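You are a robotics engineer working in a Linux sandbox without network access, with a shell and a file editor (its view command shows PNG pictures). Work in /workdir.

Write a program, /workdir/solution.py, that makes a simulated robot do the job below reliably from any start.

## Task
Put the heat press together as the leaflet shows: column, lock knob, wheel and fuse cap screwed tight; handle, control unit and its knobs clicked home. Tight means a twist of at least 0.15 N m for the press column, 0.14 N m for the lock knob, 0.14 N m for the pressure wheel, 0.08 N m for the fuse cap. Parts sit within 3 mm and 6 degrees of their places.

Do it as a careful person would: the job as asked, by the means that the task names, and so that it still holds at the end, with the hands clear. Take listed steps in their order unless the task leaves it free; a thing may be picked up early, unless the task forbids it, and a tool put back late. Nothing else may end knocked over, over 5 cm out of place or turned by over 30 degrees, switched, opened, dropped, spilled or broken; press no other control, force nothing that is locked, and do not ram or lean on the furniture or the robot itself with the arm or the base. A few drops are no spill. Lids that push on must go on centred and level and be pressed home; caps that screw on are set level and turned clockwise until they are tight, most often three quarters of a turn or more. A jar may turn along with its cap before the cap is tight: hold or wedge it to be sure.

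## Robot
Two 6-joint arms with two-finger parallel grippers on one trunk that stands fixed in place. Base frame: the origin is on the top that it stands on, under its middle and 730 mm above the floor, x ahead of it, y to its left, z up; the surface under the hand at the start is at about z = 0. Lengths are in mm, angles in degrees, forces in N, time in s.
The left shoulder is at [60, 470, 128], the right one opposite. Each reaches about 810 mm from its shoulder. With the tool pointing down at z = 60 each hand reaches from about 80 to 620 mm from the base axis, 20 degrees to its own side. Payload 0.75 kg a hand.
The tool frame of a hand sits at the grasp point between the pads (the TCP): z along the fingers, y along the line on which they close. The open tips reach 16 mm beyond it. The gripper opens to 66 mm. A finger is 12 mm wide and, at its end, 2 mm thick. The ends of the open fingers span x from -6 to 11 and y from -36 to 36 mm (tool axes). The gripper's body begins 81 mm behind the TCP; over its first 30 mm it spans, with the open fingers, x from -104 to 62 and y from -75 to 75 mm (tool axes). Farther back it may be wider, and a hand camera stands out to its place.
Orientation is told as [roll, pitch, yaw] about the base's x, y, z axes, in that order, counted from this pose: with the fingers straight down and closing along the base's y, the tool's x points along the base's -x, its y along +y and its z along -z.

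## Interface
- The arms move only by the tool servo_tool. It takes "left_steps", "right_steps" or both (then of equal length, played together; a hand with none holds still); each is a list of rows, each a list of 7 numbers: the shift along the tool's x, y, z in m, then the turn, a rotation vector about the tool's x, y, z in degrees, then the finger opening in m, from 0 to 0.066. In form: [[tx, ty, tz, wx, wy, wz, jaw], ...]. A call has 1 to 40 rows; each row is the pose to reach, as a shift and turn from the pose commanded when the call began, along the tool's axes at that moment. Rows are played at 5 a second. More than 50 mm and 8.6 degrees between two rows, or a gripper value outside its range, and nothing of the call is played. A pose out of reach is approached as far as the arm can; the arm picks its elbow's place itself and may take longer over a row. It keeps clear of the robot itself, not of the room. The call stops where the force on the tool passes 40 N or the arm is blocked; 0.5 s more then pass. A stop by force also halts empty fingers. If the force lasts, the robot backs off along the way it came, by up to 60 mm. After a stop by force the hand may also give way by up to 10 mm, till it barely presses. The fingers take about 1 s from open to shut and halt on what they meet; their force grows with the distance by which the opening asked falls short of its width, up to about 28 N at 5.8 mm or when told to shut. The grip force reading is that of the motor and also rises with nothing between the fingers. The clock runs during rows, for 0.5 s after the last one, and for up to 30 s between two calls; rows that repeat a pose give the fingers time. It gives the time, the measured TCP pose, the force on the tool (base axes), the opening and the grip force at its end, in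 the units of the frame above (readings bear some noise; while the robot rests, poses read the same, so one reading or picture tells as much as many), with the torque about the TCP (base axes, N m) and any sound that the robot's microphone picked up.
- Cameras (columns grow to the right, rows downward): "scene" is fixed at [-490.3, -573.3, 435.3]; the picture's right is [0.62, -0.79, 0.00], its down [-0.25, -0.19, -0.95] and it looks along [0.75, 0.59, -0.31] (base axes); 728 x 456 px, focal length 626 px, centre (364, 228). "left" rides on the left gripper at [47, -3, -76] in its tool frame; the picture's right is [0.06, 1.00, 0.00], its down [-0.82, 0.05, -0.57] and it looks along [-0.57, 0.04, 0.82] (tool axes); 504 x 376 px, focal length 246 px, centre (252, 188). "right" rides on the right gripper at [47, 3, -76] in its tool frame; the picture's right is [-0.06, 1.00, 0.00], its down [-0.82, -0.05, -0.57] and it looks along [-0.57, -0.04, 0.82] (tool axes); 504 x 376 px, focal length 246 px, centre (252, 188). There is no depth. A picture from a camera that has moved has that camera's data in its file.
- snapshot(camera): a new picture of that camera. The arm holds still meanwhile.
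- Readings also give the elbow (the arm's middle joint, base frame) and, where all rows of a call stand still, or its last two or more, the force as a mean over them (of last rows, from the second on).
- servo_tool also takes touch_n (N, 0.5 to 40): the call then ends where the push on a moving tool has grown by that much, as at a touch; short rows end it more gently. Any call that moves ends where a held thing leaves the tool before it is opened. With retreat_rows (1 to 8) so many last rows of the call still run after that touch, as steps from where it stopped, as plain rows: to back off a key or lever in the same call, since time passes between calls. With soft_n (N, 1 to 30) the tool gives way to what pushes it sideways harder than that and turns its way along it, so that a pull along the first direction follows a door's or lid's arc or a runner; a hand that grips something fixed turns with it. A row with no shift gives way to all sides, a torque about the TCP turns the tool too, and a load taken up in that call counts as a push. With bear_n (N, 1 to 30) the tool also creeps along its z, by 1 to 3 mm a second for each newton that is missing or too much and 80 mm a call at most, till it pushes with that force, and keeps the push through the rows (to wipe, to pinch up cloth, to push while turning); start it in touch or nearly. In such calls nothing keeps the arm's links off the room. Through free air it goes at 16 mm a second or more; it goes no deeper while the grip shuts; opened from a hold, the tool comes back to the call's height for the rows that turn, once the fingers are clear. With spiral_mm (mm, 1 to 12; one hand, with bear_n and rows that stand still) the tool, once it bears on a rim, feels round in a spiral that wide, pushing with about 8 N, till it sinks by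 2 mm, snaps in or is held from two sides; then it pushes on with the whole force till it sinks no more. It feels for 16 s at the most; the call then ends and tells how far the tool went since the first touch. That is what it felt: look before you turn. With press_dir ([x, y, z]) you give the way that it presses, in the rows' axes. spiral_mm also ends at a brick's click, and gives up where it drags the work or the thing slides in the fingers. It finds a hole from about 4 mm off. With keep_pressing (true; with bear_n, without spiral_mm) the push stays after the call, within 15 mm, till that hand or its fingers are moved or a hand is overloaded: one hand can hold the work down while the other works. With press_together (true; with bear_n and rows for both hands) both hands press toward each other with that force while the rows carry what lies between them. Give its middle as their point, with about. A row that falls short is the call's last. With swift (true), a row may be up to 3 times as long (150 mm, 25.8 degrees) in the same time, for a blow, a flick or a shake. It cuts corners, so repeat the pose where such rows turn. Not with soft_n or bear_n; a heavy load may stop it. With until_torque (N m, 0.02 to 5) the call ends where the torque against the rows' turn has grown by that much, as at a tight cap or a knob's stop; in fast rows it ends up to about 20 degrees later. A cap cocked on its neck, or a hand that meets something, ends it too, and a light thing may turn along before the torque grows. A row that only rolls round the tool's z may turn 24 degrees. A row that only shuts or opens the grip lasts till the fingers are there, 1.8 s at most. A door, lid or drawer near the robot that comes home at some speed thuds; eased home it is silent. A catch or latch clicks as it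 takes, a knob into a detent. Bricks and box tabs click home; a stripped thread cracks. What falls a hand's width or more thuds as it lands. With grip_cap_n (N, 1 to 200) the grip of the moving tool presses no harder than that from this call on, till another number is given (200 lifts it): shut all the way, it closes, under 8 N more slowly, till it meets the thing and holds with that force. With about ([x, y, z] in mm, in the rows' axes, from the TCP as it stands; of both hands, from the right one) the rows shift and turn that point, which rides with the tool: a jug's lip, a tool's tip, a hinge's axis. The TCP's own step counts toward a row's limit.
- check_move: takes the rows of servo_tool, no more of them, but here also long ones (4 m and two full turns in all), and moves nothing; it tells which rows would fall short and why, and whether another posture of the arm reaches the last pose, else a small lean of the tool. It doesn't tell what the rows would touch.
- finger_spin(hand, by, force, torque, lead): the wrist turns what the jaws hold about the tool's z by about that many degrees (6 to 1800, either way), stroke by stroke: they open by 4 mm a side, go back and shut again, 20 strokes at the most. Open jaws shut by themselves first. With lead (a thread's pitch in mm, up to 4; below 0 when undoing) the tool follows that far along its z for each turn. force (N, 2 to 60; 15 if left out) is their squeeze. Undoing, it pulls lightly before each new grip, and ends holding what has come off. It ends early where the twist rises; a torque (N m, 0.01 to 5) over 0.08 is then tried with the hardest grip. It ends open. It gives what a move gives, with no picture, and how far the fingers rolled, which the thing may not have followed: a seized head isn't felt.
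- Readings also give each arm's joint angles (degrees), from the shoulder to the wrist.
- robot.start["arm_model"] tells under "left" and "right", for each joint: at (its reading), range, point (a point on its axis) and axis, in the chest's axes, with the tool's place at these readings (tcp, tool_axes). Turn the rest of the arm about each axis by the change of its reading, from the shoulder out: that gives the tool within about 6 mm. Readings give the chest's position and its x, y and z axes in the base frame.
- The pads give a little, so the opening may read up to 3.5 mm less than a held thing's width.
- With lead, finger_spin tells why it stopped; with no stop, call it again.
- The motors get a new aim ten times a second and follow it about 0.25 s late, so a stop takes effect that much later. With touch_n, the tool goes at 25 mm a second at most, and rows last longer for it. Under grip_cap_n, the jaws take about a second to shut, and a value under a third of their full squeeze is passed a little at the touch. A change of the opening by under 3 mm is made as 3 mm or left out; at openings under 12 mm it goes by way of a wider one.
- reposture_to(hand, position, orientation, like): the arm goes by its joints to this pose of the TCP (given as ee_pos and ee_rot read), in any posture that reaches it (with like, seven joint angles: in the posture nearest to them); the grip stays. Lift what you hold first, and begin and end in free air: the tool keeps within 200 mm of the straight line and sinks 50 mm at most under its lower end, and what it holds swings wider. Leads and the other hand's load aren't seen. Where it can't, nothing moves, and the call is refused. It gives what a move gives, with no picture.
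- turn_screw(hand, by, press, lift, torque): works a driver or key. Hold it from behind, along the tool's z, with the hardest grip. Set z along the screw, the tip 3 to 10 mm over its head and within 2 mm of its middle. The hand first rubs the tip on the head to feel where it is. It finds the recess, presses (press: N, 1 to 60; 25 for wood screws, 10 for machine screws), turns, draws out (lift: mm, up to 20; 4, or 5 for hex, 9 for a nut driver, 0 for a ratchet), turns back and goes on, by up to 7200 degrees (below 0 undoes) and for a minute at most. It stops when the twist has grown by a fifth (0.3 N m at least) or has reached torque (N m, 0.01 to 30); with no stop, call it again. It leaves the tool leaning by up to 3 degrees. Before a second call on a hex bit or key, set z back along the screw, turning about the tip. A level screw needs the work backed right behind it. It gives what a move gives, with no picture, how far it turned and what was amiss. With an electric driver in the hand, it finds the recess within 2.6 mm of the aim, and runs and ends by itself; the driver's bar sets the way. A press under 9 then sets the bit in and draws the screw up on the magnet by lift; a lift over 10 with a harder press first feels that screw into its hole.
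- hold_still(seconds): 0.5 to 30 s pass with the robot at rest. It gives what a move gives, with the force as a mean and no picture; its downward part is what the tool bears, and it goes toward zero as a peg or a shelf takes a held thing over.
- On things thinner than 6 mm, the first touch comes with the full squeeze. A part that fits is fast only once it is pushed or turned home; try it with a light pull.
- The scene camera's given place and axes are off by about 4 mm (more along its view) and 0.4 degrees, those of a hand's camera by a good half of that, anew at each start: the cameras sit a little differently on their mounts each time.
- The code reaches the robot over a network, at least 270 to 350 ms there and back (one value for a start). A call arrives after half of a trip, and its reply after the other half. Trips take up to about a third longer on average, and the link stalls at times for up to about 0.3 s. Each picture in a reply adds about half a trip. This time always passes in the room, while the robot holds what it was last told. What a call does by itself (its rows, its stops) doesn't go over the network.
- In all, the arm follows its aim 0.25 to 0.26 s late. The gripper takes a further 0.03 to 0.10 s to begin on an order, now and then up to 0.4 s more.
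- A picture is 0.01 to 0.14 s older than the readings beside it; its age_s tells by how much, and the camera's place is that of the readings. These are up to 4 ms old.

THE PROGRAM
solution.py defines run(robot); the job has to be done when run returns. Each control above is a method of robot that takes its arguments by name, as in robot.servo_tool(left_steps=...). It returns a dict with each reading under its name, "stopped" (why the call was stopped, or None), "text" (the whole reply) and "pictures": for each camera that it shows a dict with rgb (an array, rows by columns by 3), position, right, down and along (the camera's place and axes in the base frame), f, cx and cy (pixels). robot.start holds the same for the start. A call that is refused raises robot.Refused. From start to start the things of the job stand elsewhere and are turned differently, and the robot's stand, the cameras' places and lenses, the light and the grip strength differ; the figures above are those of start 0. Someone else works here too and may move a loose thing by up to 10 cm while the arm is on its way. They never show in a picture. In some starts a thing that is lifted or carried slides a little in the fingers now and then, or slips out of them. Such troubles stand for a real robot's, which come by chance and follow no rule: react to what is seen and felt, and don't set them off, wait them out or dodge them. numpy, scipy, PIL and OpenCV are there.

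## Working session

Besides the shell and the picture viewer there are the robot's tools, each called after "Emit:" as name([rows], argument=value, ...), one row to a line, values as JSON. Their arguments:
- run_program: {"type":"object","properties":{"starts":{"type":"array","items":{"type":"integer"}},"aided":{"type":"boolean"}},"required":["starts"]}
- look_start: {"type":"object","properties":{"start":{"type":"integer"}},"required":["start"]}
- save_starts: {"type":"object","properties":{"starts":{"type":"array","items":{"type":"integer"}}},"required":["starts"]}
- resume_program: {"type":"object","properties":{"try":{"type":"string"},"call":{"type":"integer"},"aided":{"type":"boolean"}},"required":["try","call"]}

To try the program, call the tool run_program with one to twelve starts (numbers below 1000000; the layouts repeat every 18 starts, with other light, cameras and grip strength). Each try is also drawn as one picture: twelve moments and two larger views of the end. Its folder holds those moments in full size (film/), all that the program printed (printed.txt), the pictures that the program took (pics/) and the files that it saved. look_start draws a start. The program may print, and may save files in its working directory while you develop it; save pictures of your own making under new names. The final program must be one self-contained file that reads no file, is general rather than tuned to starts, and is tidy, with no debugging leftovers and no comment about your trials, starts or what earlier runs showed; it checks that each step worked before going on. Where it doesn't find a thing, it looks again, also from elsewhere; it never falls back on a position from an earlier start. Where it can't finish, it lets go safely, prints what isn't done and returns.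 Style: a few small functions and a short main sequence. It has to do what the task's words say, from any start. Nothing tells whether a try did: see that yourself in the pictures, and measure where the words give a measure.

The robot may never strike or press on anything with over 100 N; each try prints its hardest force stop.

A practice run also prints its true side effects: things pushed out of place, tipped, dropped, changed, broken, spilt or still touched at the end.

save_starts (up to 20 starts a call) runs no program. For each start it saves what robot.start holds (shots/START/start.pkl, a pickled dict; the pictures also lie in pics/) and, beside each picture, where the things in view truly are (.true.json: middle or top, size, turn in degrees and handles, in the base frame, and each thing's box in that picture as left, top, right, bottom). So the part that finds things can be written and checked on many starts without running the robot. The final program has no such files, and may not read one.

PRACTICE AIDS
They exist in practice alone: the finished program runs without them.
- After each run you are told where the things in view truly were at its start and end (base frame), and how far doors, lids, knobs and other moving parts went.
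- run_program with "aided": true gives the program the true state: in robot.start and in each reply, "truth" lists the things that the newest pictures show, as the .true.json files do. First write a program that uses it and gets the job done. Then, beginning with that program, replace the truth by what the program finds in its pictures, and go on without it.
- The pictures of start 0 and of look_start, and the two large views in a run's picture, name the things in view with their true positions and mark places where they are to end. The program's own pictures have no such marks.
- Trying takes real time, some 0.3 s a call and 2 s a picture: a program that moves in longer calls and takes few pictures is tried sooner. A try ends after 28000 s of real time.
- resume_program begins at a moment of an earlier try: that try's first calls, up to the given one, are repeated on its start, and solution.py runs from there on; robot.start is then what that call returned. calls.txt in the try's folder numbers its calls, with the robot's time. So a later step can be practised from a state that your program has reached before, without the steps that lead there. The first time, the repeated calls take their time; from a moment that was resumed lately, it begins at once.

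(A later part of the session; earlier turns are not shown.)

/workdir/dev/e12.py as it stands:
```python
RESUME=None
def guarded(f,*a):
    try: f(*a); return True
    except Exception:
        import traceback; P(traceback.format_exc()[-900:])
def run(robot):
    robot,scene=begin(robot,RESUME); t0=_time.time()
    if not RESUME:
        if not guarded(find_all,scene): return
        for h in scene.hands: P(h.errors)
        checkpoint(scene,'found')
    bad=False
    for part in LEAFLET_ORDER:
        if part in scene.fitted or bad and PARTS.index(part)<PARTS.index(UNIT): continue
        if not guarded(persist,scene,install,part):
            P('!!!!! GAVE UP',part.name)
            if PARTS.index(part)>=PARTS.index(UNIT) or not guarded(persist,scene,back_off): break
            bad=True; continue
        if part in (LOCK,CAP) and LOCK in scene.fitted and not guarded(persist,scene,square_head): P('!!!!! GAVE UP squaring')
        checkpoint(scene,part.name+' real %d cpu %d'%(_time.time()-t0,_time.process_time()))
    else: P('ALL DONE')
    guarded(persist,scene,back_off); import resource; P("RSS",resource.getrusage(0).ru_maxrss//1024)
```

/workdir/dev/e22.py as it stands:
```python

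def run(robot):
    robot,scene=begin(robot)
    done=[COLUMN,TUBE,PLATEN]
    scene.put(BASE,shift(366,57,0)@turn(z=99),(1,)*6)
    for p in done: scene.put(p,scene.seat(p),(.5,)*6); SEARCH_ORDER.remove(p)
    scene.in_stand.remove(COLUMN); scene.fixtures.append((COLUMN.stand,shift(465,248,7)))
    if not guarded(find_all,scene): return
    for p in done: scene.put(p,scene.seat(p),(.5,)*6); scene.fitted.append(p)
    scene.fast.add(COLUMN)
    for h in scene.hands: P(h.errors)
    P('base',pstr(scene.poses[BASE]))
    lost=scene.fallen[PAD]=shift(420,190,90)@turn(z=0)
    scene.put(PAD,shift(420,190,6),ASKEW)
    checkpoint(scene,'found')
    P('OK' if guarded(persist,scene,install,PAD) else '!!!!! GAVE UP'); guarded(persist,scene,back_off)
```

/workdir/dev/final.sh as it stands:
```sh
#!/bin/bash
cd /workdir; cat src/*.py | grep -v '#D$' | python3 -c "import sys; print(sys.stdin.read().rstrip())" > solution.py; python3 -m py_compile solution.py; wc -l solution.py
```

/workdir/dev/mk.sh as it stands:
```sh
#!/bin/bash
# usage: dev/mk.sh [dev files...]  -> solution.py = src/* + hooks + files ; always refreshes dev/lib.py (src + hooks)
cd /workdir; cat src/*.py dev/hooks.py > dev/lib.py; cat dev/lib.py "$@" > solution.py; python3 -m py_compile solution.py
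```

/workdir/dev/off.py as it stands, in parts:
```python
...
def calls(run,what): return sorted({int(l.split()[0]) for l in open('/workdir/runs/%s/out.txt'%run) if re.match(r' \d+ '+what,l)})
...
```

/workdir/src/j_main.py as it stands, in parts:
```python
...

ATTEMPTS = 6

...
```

Emit:
resume_program(try="057_start118", call=293, aided=true)

```text
start 118: the program crashed; ended at 682 s after 0 calls; force stops 0; side effects: none; picture: runs/058_start118/film.png
truly, at the start (base frame, mm): heat press base middle [366.0, 57.0, 25.0], turned 99.0 degrees; lower platen middle [232.0, 392.0, 15.0], turned -90.0 degrees; silicone pad middle [315.0, 392.0, 11.0], turned -90.0 degrees; heater head middle [400.0, 392.0, 54.0], turned -90.0 degrees; coil spring middle [313.0, 309.0, 18.0], turned 6.0 degrees; spacer tube middle [284.0, 248.0, 45.0], turned 10.0 degrees; press arm middle [475.0, 367.0, 18.0], turned 0.0 degrees; fuse middle [376.0, -327.0, 21.0], turned -90.0 degrees; press column middle [465.0, 248.0, 73.0], turned -90.0 degrees; lock knob middle [80.0, -140.0, 12.0], turned -31.0 degrees; pressure wheel middle [235.0, -129.0, 17.0], turned 107.0 degrees; handle rod middle [451.0, -327.0, 48.0], turned -90.0 degrees; control unit middle [415.0, -167.0, 34.0], turned -90.0 degrees; heat knob middle [305.0, -163.0, 13.0], turned -90.0 degrees; fuse cap middle [302.0, -322.0, 12.0], turned 128.0 degrees; platen tray middle [350.0, 340.0, 10.0], turned -90.0 degrees
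truly, at the end (base frame, mm): heat press base middle [366.0, 57.0, 25.0], turned 99.0 degrees; lower platen middle [417.0, 24.0, 50.0], turned 99.0 degrees; silicone pad middle [421.0, 185.0, 22.0], turned -176.0 degrees; heater head middle [400.0, 392.0, 54.0], turned -90.0 degrees; coil spring middle [313.0, 309.0, 18.0], turned 6.0 degrees; spacer tube middle [308.0, 7.0, 85.0], turned 4.0 degrees; press arm middle [475.0, 367.0, 18.0], turned 0.0 degrees; fuse middle [376.0, -327.0, 21.0], turned -90.0 degrees; press column middle [308.0, 7.0, 99.0], turned -127.0 degrees; lock knob middle [80.0, -140.0, 12.0], turned -31.0 degrees; pressure wheel middle [235.0, -129.0, 17.0], turned 107.0 degrees; handle rod middle [451.0, -327.0, 48.0], turned -90.0 degrees; handle grip middle [219.0, -244.0, 18.0], turned 8.0 degrees; control unit middle [415.0, -167.0, 34.0], turned -90.0 degrees; heat knob middle [305.0, -163.0, 13.0], turned -90.0 degrees; time knob middle [235.0, -416.0, 8.0], turned -163.0 degrees
Traceback (most recent call last):
  File "solution.py", line 2051, in run
    robot,scene=begin(robot)
                ~~~~~^^^^^^^
  File "solution.py", line 2003, in begin
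    if not resume: _scene[:]=[Scene(robot)]; return robot,_scene[0]
                              ~~~~~^^^^^^^
  File "solution.py", line 802, in __init__
    self.hands = left, right = [Hand(robot, side) for side in SIGN]
                                ~~~~^^^^^^^^^^^^^
  File "solution.py", line 572, in __init__
    @ picture_pose(robot.start["pictures"][side])
                   ~~~~~~~~~~~~~~~~~~~~~~~^^^^^^
KeyError: 'left'
```

```bash
cd /workdir; sed -i "s/^    robot,scene=begin(robot)$/    robot.start['pictures']={s:robot.snapshot(camera=s)['pictures'][s] for s in SIGN}\n    robot,scene=begin(robot)/" dev/e22.py; head -6 dev/e22.py; dev/mk.sh dev/e12.py dev/e22.py
```

```text
def run(robot):
    robot.start['pictures']={s:robot.snapshot(camera=s)['pictures'][s] for s in SIGN}
    robot,scene=begin(robot)
    done=[COLUMN,TUBE,PLATEN]
    scene.put(BASE,shift(366,57,0)@turn(z=99),(1,)*6)
```

Emit:
resume_program(try="057_start118", call=293, aided=true)

```text
start 118: the program ran to its end; ended at 1429 s after 394 calls; force stops 0; side effects: none; picture: runs/059_start118/film.png
truly, at the start (base frame, mm): heat press base middle [366.0, 57.0, 25.0], turned 99.0 degrees; lower platen middle [232.0, 392.0, 15.0], turned -90.0 degrees; silicone pad middle [315.0, 392.0, 11.0], turned -90.0 degrees; heater head middle [400.0, 392.0, 54.0], turned -90.0 degrees; coil spring middle [313.0, 309.0, 18.0], turned 6.0 degrees; spacer tube middle [284.0, 248.0, 45.0], turned 10.0 degrees; press arm middle [475.0, 367.0, 18.0], turned 0.0 degrees; fuse middle [376.0, -327.0, 21.0], turned -90.0 degrees; press column middle [465.0, 248.0, 73.0], turned -90.0 degrees; lock knob middle [80.0, -140.0, 12.0], turned -31.0 degrees; pressure wheel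 middle [235.0, -129.0, 17.0], turned 107.0 degrees; handle rod middle [451.0, -327.0, 48.0], turned -90.0 degrees; control unit middle [415.0, -167.0, 34.0], turned -90.0 degrees; heat knob middle [305.0, -163.0, 13.0], turned -90.0 degrees; fuse cap middle [302.0, -322.0, 12.0], turned 128.0 degrees; platen tray middle [350.0, 340.0, 10.0], turned -90.0 degrees
truly, at the end (base frame, mm): heat press base middle [366.0, 57.0, 25.0], turned 99.0 degrees; lower platen middle [417.0, 24.0, 50.0], turned 99.0 degrees; silicone pad middle [417.0, 24.0, 62.0], turned 99.0 degrees; heater head middle [401.0, 386.0, 54.0], turned -90.0 degrees; coil spring middle [314.0, 302.0, 18.0], turned 6.0 degrees; spacer tube middle [308.0, 7.0, 85.0], turned 4.0 degrees; press arm middle [476.0, 361.0, 18.0], turned 0.0 degrees; fuse middle [376.0, -327.0, 21.0], turned -90.0 degrees; press column middle [308.0, 7.0, 99.0], turned -127.0 degrees; lock knob middle [80.0, -140.0, 12.0], turned -31.0 degrees; pressure wheel middle [235.0, -129.0, 17.0], turned 107.0 degrees; handle rod middle [451.0, -327.0, 48.0], turned -90.0 degrees; handle grip middle [219.0, -244.0, 18.0], turned 8.0 degrees; control unit middle [415.0, -167.0, 34.0], turned -90.0 degrees; heat knob middle [305.0, -163.0, 13.0], turned -90.0 degrees; time knob middle [235.0, -416.0, 8.0], turned -163.0 degrees
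```

```bash
cd /workdir; sed -n '/CHECKPOINT found/,$p' runs/059_start118/out.txt | cut -c1-210 | head -120
```

```text
== CHECKPOINT found call 48
 52 locate silicone pad: 0.28 s0.59 q0.48 (418 186) U6 | 0.25 s0.35 q0.72 (415 184) U4 | 0.25 s0.35 q0.72 (415 184) U4
 52 see silicone pad q0.48 n70 d[ 1.2  0.8  0.2 -0.  -0.   3. ] err [ -3.   1. -16.] tilt 35/0.0
 52 see silicone pad q0.61 n69 d[-3.1 -2.1  0.1  0.  -0.  -0.9] err [ -5.6  -1.1 -16. ] tilt 35/0.0
!!!!! TROUBLE 74 neither hand can take the silicone pad to its place
 102 locate silicone pad: 0.19 s0.35 q0.55 (415 186) U3 | 0.18 s0.38 q0.47 (416 184) U3 | 0.16 s0.38 q0.43 (415 185) U4
   PROPPED (415.0 183.4 20.1) yaw 2.9 tilt 26.2
 102 see silicone pad q0.81 n87 d[ 0.1 -0.2 -0.  -1.6 -0.5 -0.1] err [-6.   1.1  3.5] tilt 35/27.7
 102 see silicone pad q0.89 n81 d[-1.2 -0.4  2.  -0.1 -1.1 -0.8] err [-6.2  1.   3.6] tilt 35/27.7
 102 see silicone pad q0.55 n46 d[ 0.2 -0.3 -1.4 -0.5 -0.4 -0.1] err [-6.2  0.5  3. ] tilt 35/28.2
 102 locate heat knob: 0.92 s1.27 q0.72 (300 -162) U0 | 0.30 s0.70 q0.44 (300 -162) L-150 | 0.30 s0.70 q0.42 (300 -162) L30
 102 see heat knob q0.96 n25 d[ 1.  -1.1  5.2  0.   0.  -0. ] err [-4.4  0.5  0.8] tilt 0/0.0
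 102 see heat knob q0.95 n20 d[ 0.7 -0.5 -1.6  0.  -0.   0. ] err [-4.4  0.4  0.7] tilt 0/0.0
 102 see heat knob q0.94 n17 d[ 0.5 -1.9 -1.1 -0.   0.  -0.1] err [-4.5  0.1  0.8] tilt 0/0.0
 107 locate silicone pad: 0.27 s0.35 q0.76 (415 186) U3 | 0.23 s0.50 q0.45 (416 180) U0 | 0.19 s0.40 q0.47 (390 180) U0
 107 see silicone pad q0.89 n94 d[-0.6  1.8  0.2 -0.2  0.4 -0.8] err [-6.6  2.1  2.5] tilt 35/28.3
 107 see silicone pad q0.78 n111 d[ 0.8 -0.7 -1.3 -0.2 -0.5  0.4] err [-6.1  1.5  2.1] tilt 35/28.5
##### silicone pad left cost 620 lean 10 True
 133 see silicone pad q0.67 n93 d[-0.   0.1 -0.4 -0.1 -0.2 -0.3] err [-6.1  1.5  2.1] tilt 35/28.6
   settle 1.8 1.7 2.4 2.4 1.7 0.5
 144 see silicone pad q0.64 n117 d[ 0.1  0.4 -0.2 -0.1 -0.3 -0.3] err [-6.1  1.4  2. ] tilt 34/28.7
   at grasp [-2.6  -2.51 -3.9   1.75  0.93 -4.09]
   width 39.1
   width 39.1
!!!!! TROUBLE 145 the fingers missed the silicone pad
 173 locate silicone pad: 0.22 s0.35 q0.64 (415 187) U1 | 0.22 s0.35 q0.63 (415 187) U1 | 0.20 s0.40 q0.51 (416 186) U-179
   PROPPED (415.0 184.7 17.2) yaw 1.1 tilt 25.1
 173 see silicone pad q0.95 n79 d[ 0.1 -0.1 -0.5 -1.7 -0.1 -0.2] err [-6.3  0.2  1.4] tilt 32/26.7
 173 see silicone pad q0.79 n32 d[ 0.3 -0.   0.1 -1.2  0.2  0.1] err [-6.3  0.2  1.8] tilt 32/27.9
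 173 see silicone pad q0.97 n70 d[-0.1 -0.6  0.9  0.2  0.   0. ] err [-6.4  0.1  2.6] tilt 32/27.7
 173 locate heat knob: 0.92 s1.29 q0.72 (300 -164) U0 | 0.35 s0.68 q0.52 (300 -162) L-45 | 0.28 s0.68 q0.41 (300 -162) L135
 173 see heat knob q0.96 n24 d[ 0.6  0.9  4.4  0.   0.  -0.1] err [-4.7  0.   0.8] tilt 0/0.0
 173 see heat knob q0.95 n20 d[ 1.  -0.5 -2.1  0.  -0.  -0.1] err [-4.7 -0.   0.8] tilt 0/0.0
 173 see heat knob q0.94 n17 d[ 0.  -0.2  0.9  0.   0.   0.1] err [-4.7  0.   0.8] tilt 0/0.0
 178 locate silicone pad: 0.30 s0.35 q0.87 (415 187) U1 | 0.09 s0.30 q0.32 (406 176) L-87 | 0.09 s0.30 q0.31 (406 176) L93
 178 see silicone pad q0.98 n93 d[ 0.3  0.6 -1.3 -0.2  0.2  0. ] err [-6.3  0.2  2.3] tilt 32/27.9
 178 see silicone pad q0.98 n89 d[-0.2  0.7 -0.9 -0.2 -0.1  0. ] err [-6.4  0.2  2. ] tilt 32/28.1
##### silicone pad left cost 577 lean 10 True
 203 see silicone pad q0.87 n88 d[-0.  -0.1 -0.6 -0.2  0.  -0.1] err [-6.4  0.2  1.9] tilt 32/28.2
   settle 1.4 1.4 1.9 2.4 2.9 2.0 1.6 0.3
 216 see silicone pad q0.81 n113 d[ 0.4 -1.1 -0.7 -0.4 -0.2 -0.3] err [-5.5  1.1  1.9] tilt 32/28.6
   at grasp [-3.41 -3.24 -5.82  2.39  0.81 -5.65]
   width 36.3
   width 36.3
!!!!! TROUBLE 217 the fingers missed the silicone pad
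 245 locate silicone pad: 0.24 s0.35 q0.69 (415 186) U1 | 0.24 s0.35 q0.69 (415 186) U1 | 0.24 s0.35 q0.69 (415 186) U1
   PROPPED (415.0 183.3 18.7) yaw 0.7 tilt 30.3
 245 see silicone pad q0.99 n96 d[ 0.1 -0.1  0.  -0.8  0.1  0. ] err [-5.4  0.3  2.9] tilt 32/31.1
 245 see silicone pad q0.88 n49 d[-0.  -0.2  0.6 -0.   0.2  0.1] err [-5.4  0.4  3.3] tilt 32/31.1
 245 see silicone pad q0.89 n45 d[-0.1 -1.3 -0.3  0.5 -0.1 -0. ] err [-5.3  0.   3.2] tilt 32/30.7
 245 locate heat knob: 0.90 s1.29 q0.70 (300 -164) U0 | 0.56 s1.29 q0.43 (301 -164) U-0 | 0.55 s1.29 q0.43 (301 -163) U-0
 245 see heat knob q0.96 n24 d[ 0.5  0.8  4.1  0.   0.  -0. ] err [-4.8 -0.1  0.8] tilt 0/0.0
 245 see heat knob q0.95 n20 d[ 1.1 -0.5 -2.  -0.  -0.   0.1] err [-4.8 -0.1  0.8] tilt 0/0.0
 245 see heat knob q0.92 n11 d[ 0.7  1.  -2.6  0.  -0.  -0. ] err [-4.8 -0.1  0.8] tilt 0/0.0
 250 locate silicone pad: 0.32 s0.35 q0.91 (415 186) U1 | 0.21 s0.41 q0.52 (390 180) U0 | 0.19 s0.51 q0.36 (428 180) U0
 250 see silicone pad q0.99 n92 d[-0.4  1.1 -0.2 -0.   0.1  0.2] err [-5.6  0.7  3. ] tilt 32/30.7
 250 see silicone pad q0.99 n131 d[ 0.2 -0.4 -1.1 -0.2  0.  -0.1] err [-5.5  0.3  2.8] tilt 32/30.9
##### silicone pad left cost 650 lean 10 True
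 275 see silicone pad q0.98 n93 d[-0.2  0.1 -0.  -0.2  0.1  0. ] err [-5.5  0.3  2.8] tilt 32/31.0
   settle 1.9 1.8 1.9 2.2 2.7 2.8 2.5 2.7
 288 see silicone pad q0.83 n169 d[ 0.4 -1.6 -0.6 -0.2 -0.7  0.2] err [-6.6  1.1  1.8] tilt 33/31.2
   at grasp [-2.33  3.65 -2.39  1.95  2.07 -7.09]
   width 45.9
   width 45.9
!!!!! TROUBLE 291 the silicone pad is not between the fingers
 319 locate silicone pad: 0.23 s0.41 q0.57 (418 178) U0 | 0.22 s0.40 q0.56 (416 181) U-178 | 0.21 s0.41 q0.52 (416 181) U2
 319 see silicone pad q0.73 n81 d[-0.9  3.2  3.8 -0.  -0.   1.2] err [ -2.9  -2.6 -17.9] tilt 29/0.0
 319 see silicone pad q0.03 n35 d[ 0.3  0.1 -0.2  0.   0.  -0. ] err [ -2.9  -2.6 -17.9] tilt 29/0.0
 319 see silicone pad q0.10 n28 d[ 0.3 -0.2 -0.4  0.   0.  -0. ] err [ -2.9  -2.6 -17.9] tilt 29/0.0
 319 locate heat knob: 0.89 s1.30 q0.68 (300 -164) U0 | 0.55 s1.30 q0.42 (301 -164) U0 | 0.54 s1.30 q0.42 (301 -164) U0
 319 see heat knob q0.88 n24 d[ 0.5  0.3  4.5  0.  -0.  -0.1] err [-4.8 -0.5  0.8] tilt 0/0.0
 319 see heat knob q0.93 n13 d[ 0.8 -0.2 -1.8 -0.  -0.  -0.2] err [-4.9 -0.4  0.7] tilt 0/0.0
 319 see heat knob q0.95 n18 d[ 0.9  1.3 -3.1  0.  -0.  -0.1] err [-4.9 -0.4  0.7] tilt 0/0.0
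 324 locate silicone pad: 0.29 s0.39 q0.74 (415 182) U1 | 0.29 s0.39 q0.74 (415 182) U1 | 0.26 s0.35 q0.74 (415 182) U1
   PROPPED (415.0 179.7 20.4) yaw 1.3 tilt 28.0
 324 see silicone pad q0.93 n138 d[ 0.  -0.1  0.  -0.5 -0.  -0. ] err [-6.2 -0.5  1.8] tilt 29/28.4
 324 see silicone pad q0.99 n145 d[ 0.2 -0.2 -0.1 -0.3 -0.2 -0. ] err [-6.1 -0.6  1.6] tilt 29/28.7
##### silicone pad left cost 548 lean 10 True
 354 see silicone pad q0.94 n134 d[ 0.   0.3  0.3 -0.1  0.1  0. ] err [-6.1 -0.5  1.7] tilt 29/28.8
   settle 1.4 0.8 0.5
 361 see silicone pad q0.96 n167 d[ 0.1 -0.1 -0.  -0.1  0.   0.1] err [-6.1 -0.5  1.7] tilt 29/28.8
   at grasp [-0.2   0.93  0.05  0.28  0.09 -0.89]
   width 52.7
   width 51.8
 375 see base q0.98 n48 d[-0.3  0.2  0.8 -0.   0.  -0. ] err [-4.8 -0.7 -0.1] tilt 0/0.2
   settle 1.7 0.3
   dipped to 0.8/-2.5 [0.37 0.35 0.76]
   peck 0 stuck at 0.8 [0.37 0.35 0.76] [-11.5  13.4   6.2]
 386 see base q0.98 n87 d[ 0.3 -0.   0.2 -0.   0.   0.2] err [-4.9 -0.5 -0.1] tilt 0/0.2
 386 see silicone pad q0.85 n123 d[-0.2  0.2  0.4  0.  -0.6 -0. ] err [-4.5  0.7  1.3] tilt 0/0.6
 389 see base q0.93 n221 d[-0.4  0.7 -0.1  0.   0.1 -0.2] err [-5.  -0.6 -0.1] tilt 0/0.2
 389 see silicone pad q0.97 n126 d[ 1.6 -1.2  0.8  0.   0.4 -0. ] err [-4.7  0.3  1. ] tilt 0/0.4
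   seated? True [-0.17 -0.43  0.76  0.25  0.27  0.2 ] silicone pad [417.0, 24.0, 62.0] yaw 99.0 tilt 0 z [56.0, 68.0] TRUE miss [ 0.3 -0.5  0. ]
OK
```

```bash
cd /workdir; sed -i 's/^ATTEMPTS = 6$/ATTEMPTS = 10/' src/j_main.py; dev/final.sh; diff dev/final_v3.py solution.py; cp solution.py dev/final_v4.py
python3 - <<'E'
import glob,os,collections
for d in sorted(glob.glob('runs/057_*')):
    L=[l.split() for l in open(d+'/calls.txt')]
    c=collections.Counter(l[3] for l in L)
    pics=sorted((int(os.path.basename(f).split('_')[0]),f.split('_')[-1][0]) for f in glob.glob(d+'/pics/*.png'))
    s=''.join(p[1] for p in pics)
    import re
    sur=[pics[m.start()][0] for m in re.finditer('llllllrrrrrr',s) if pics[m.start()+11][0]-pics[m.start()][0]<34]
    print(d,dict(c),'surveys at',sur)
E
```

```text
1896 solution.py
1257a1258,1269
> def close_on(hand, part, grasp):
>     """Shuts the fingers on a part, and again less deep if they have pinched a tray's rim along with it."""
>     hand.set_jaw(0, grip_cap_n=part.squeeze)
>     for _ in range(2):
>         if hand.width > part.span(grasp) and not hand.grips(part, grasp):
>             hand.set_jaw(part.opening(grasp))
>             hand.dip(-2)
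>             hand.set_jaw(0)
>     if not hand.grips(part, grasp):
>         raise Trouble(f"the fingers missed the {part.name}")
> 
> 
1274,1276c1286
<     hand.set_jaw(0, grip_cap_n=part.squeeze)
<     if not hand.grips(part, plan.grasp):
<         raise Trouble(f"the fingers missed the {part.name}")
---
>     close_on(hand, part, plan.grasp)
1790c1800
< ATTEMPTS = 6
---
> ATTEMPTS = 10
runs/057_start100 {'reposture_to': 58, 'servo_tool': 1006, 'snapshot': 205, 'check_move': 409} surveys at [6]
runs/057_start102 {'reposture_to': 45, 'servo_tool': 841, 'snapshot': 185, 'check_move': 41} surveys at [6]
runs/057_start103 {'reposture_to': 81, 'servo_tool': 1008, 'snapshot': 203, 'check_move': 129} surveys at [6]
runs/057_start104 {'reposture_to': 52, 'servo_tool': 885, 'snapshot': 188, 'check_move': 42} surveys at [6, 462]
runs/057_start105 {'reposture_to': 51, 'servo_tool': 968, 'snapshot': 192, 'check_move': 114} surveys at [6]
runs/057_start114 {'reposture_to': 48, 'servo_tool': 873, 'snapshot': 188, 'check_move': 38} surveys at [6]
runs/057_start118 {'reposture_to': 18, 'servo_tool': 360, 'snapshot': 126, 'check_move': 181} surveys at [6, 341, 484, 573, 658]
runs/057_start119 {'reposture_to': 54, 'servo_tool': 882, 'snapshot': 201, 'check_move': 313} surveys at [6]
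runs/057_start120 {'reposture_to': 54, 'servo_tool': 911, 'snapshot': 200, 'check_move': 167} surveys at [6]
runs/057_start121 {'reposture_to': 60, 'servo_tool': 910, 'snapshot': 206, 'check_move': 131} surveys at [6]
```

View /workdir/runs/057_start103/film.png

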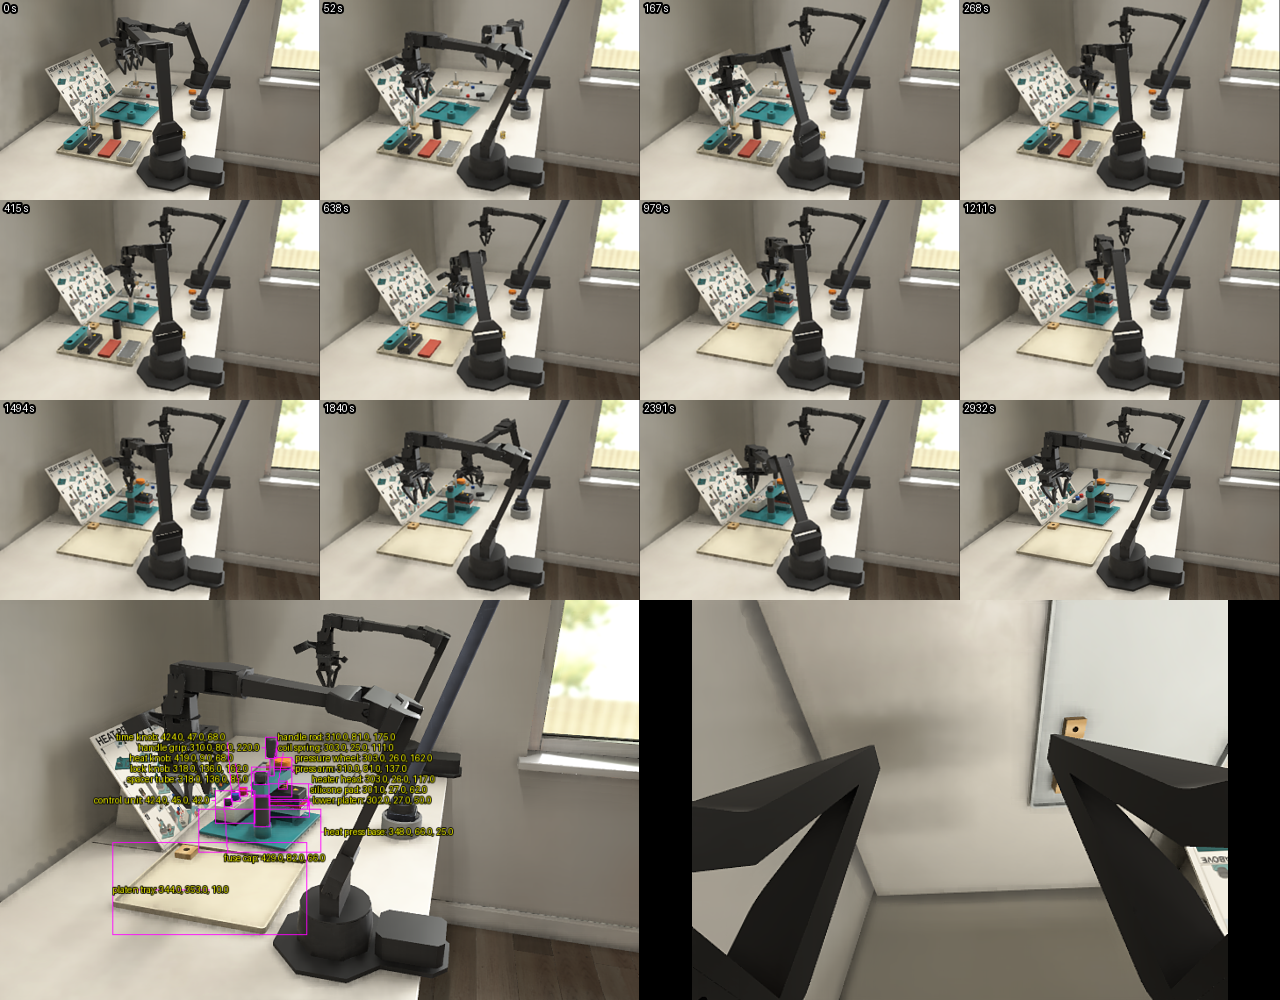

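```bash
cd /workdir; P=runs/057_start103/pics; F=$(ls $P/*.png | awk -F/ '{split($NF,a,"_"); print a[1]+0, $0}' | sort -n | awk '{print $2}' | tail -64 | head -40); python3 dev/mont.py -c 8 -s .6 --crop 100,0,420,280 $F
```

```text
(no output)
```

View /workdir/view/m.png

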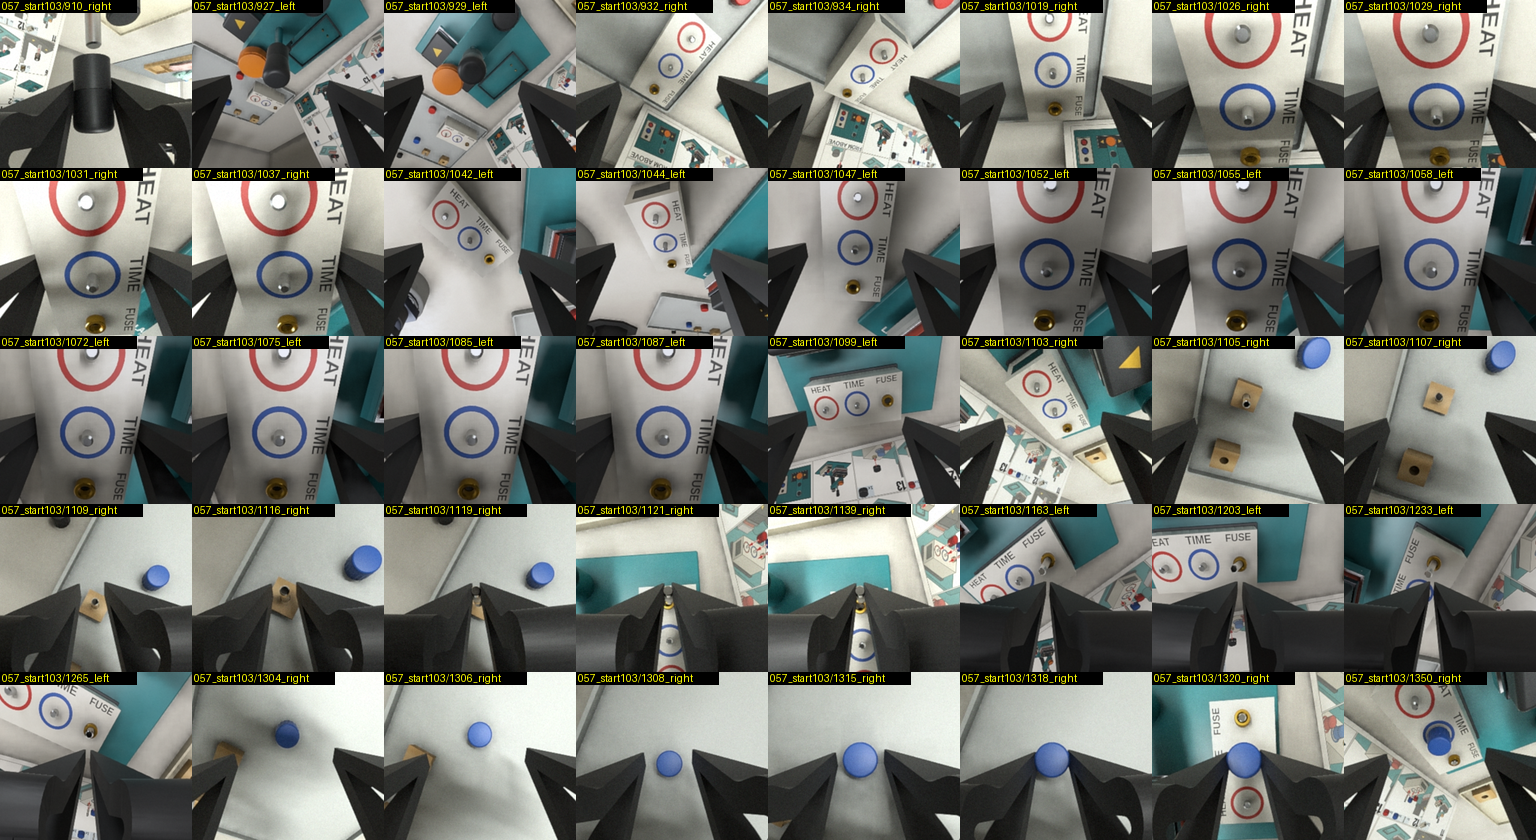

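```bash
cd /workdir; cmp solution.py dev/final_v4.py && grep -c -E '#D|truth|open\(' solution.py
```

```text
0
```

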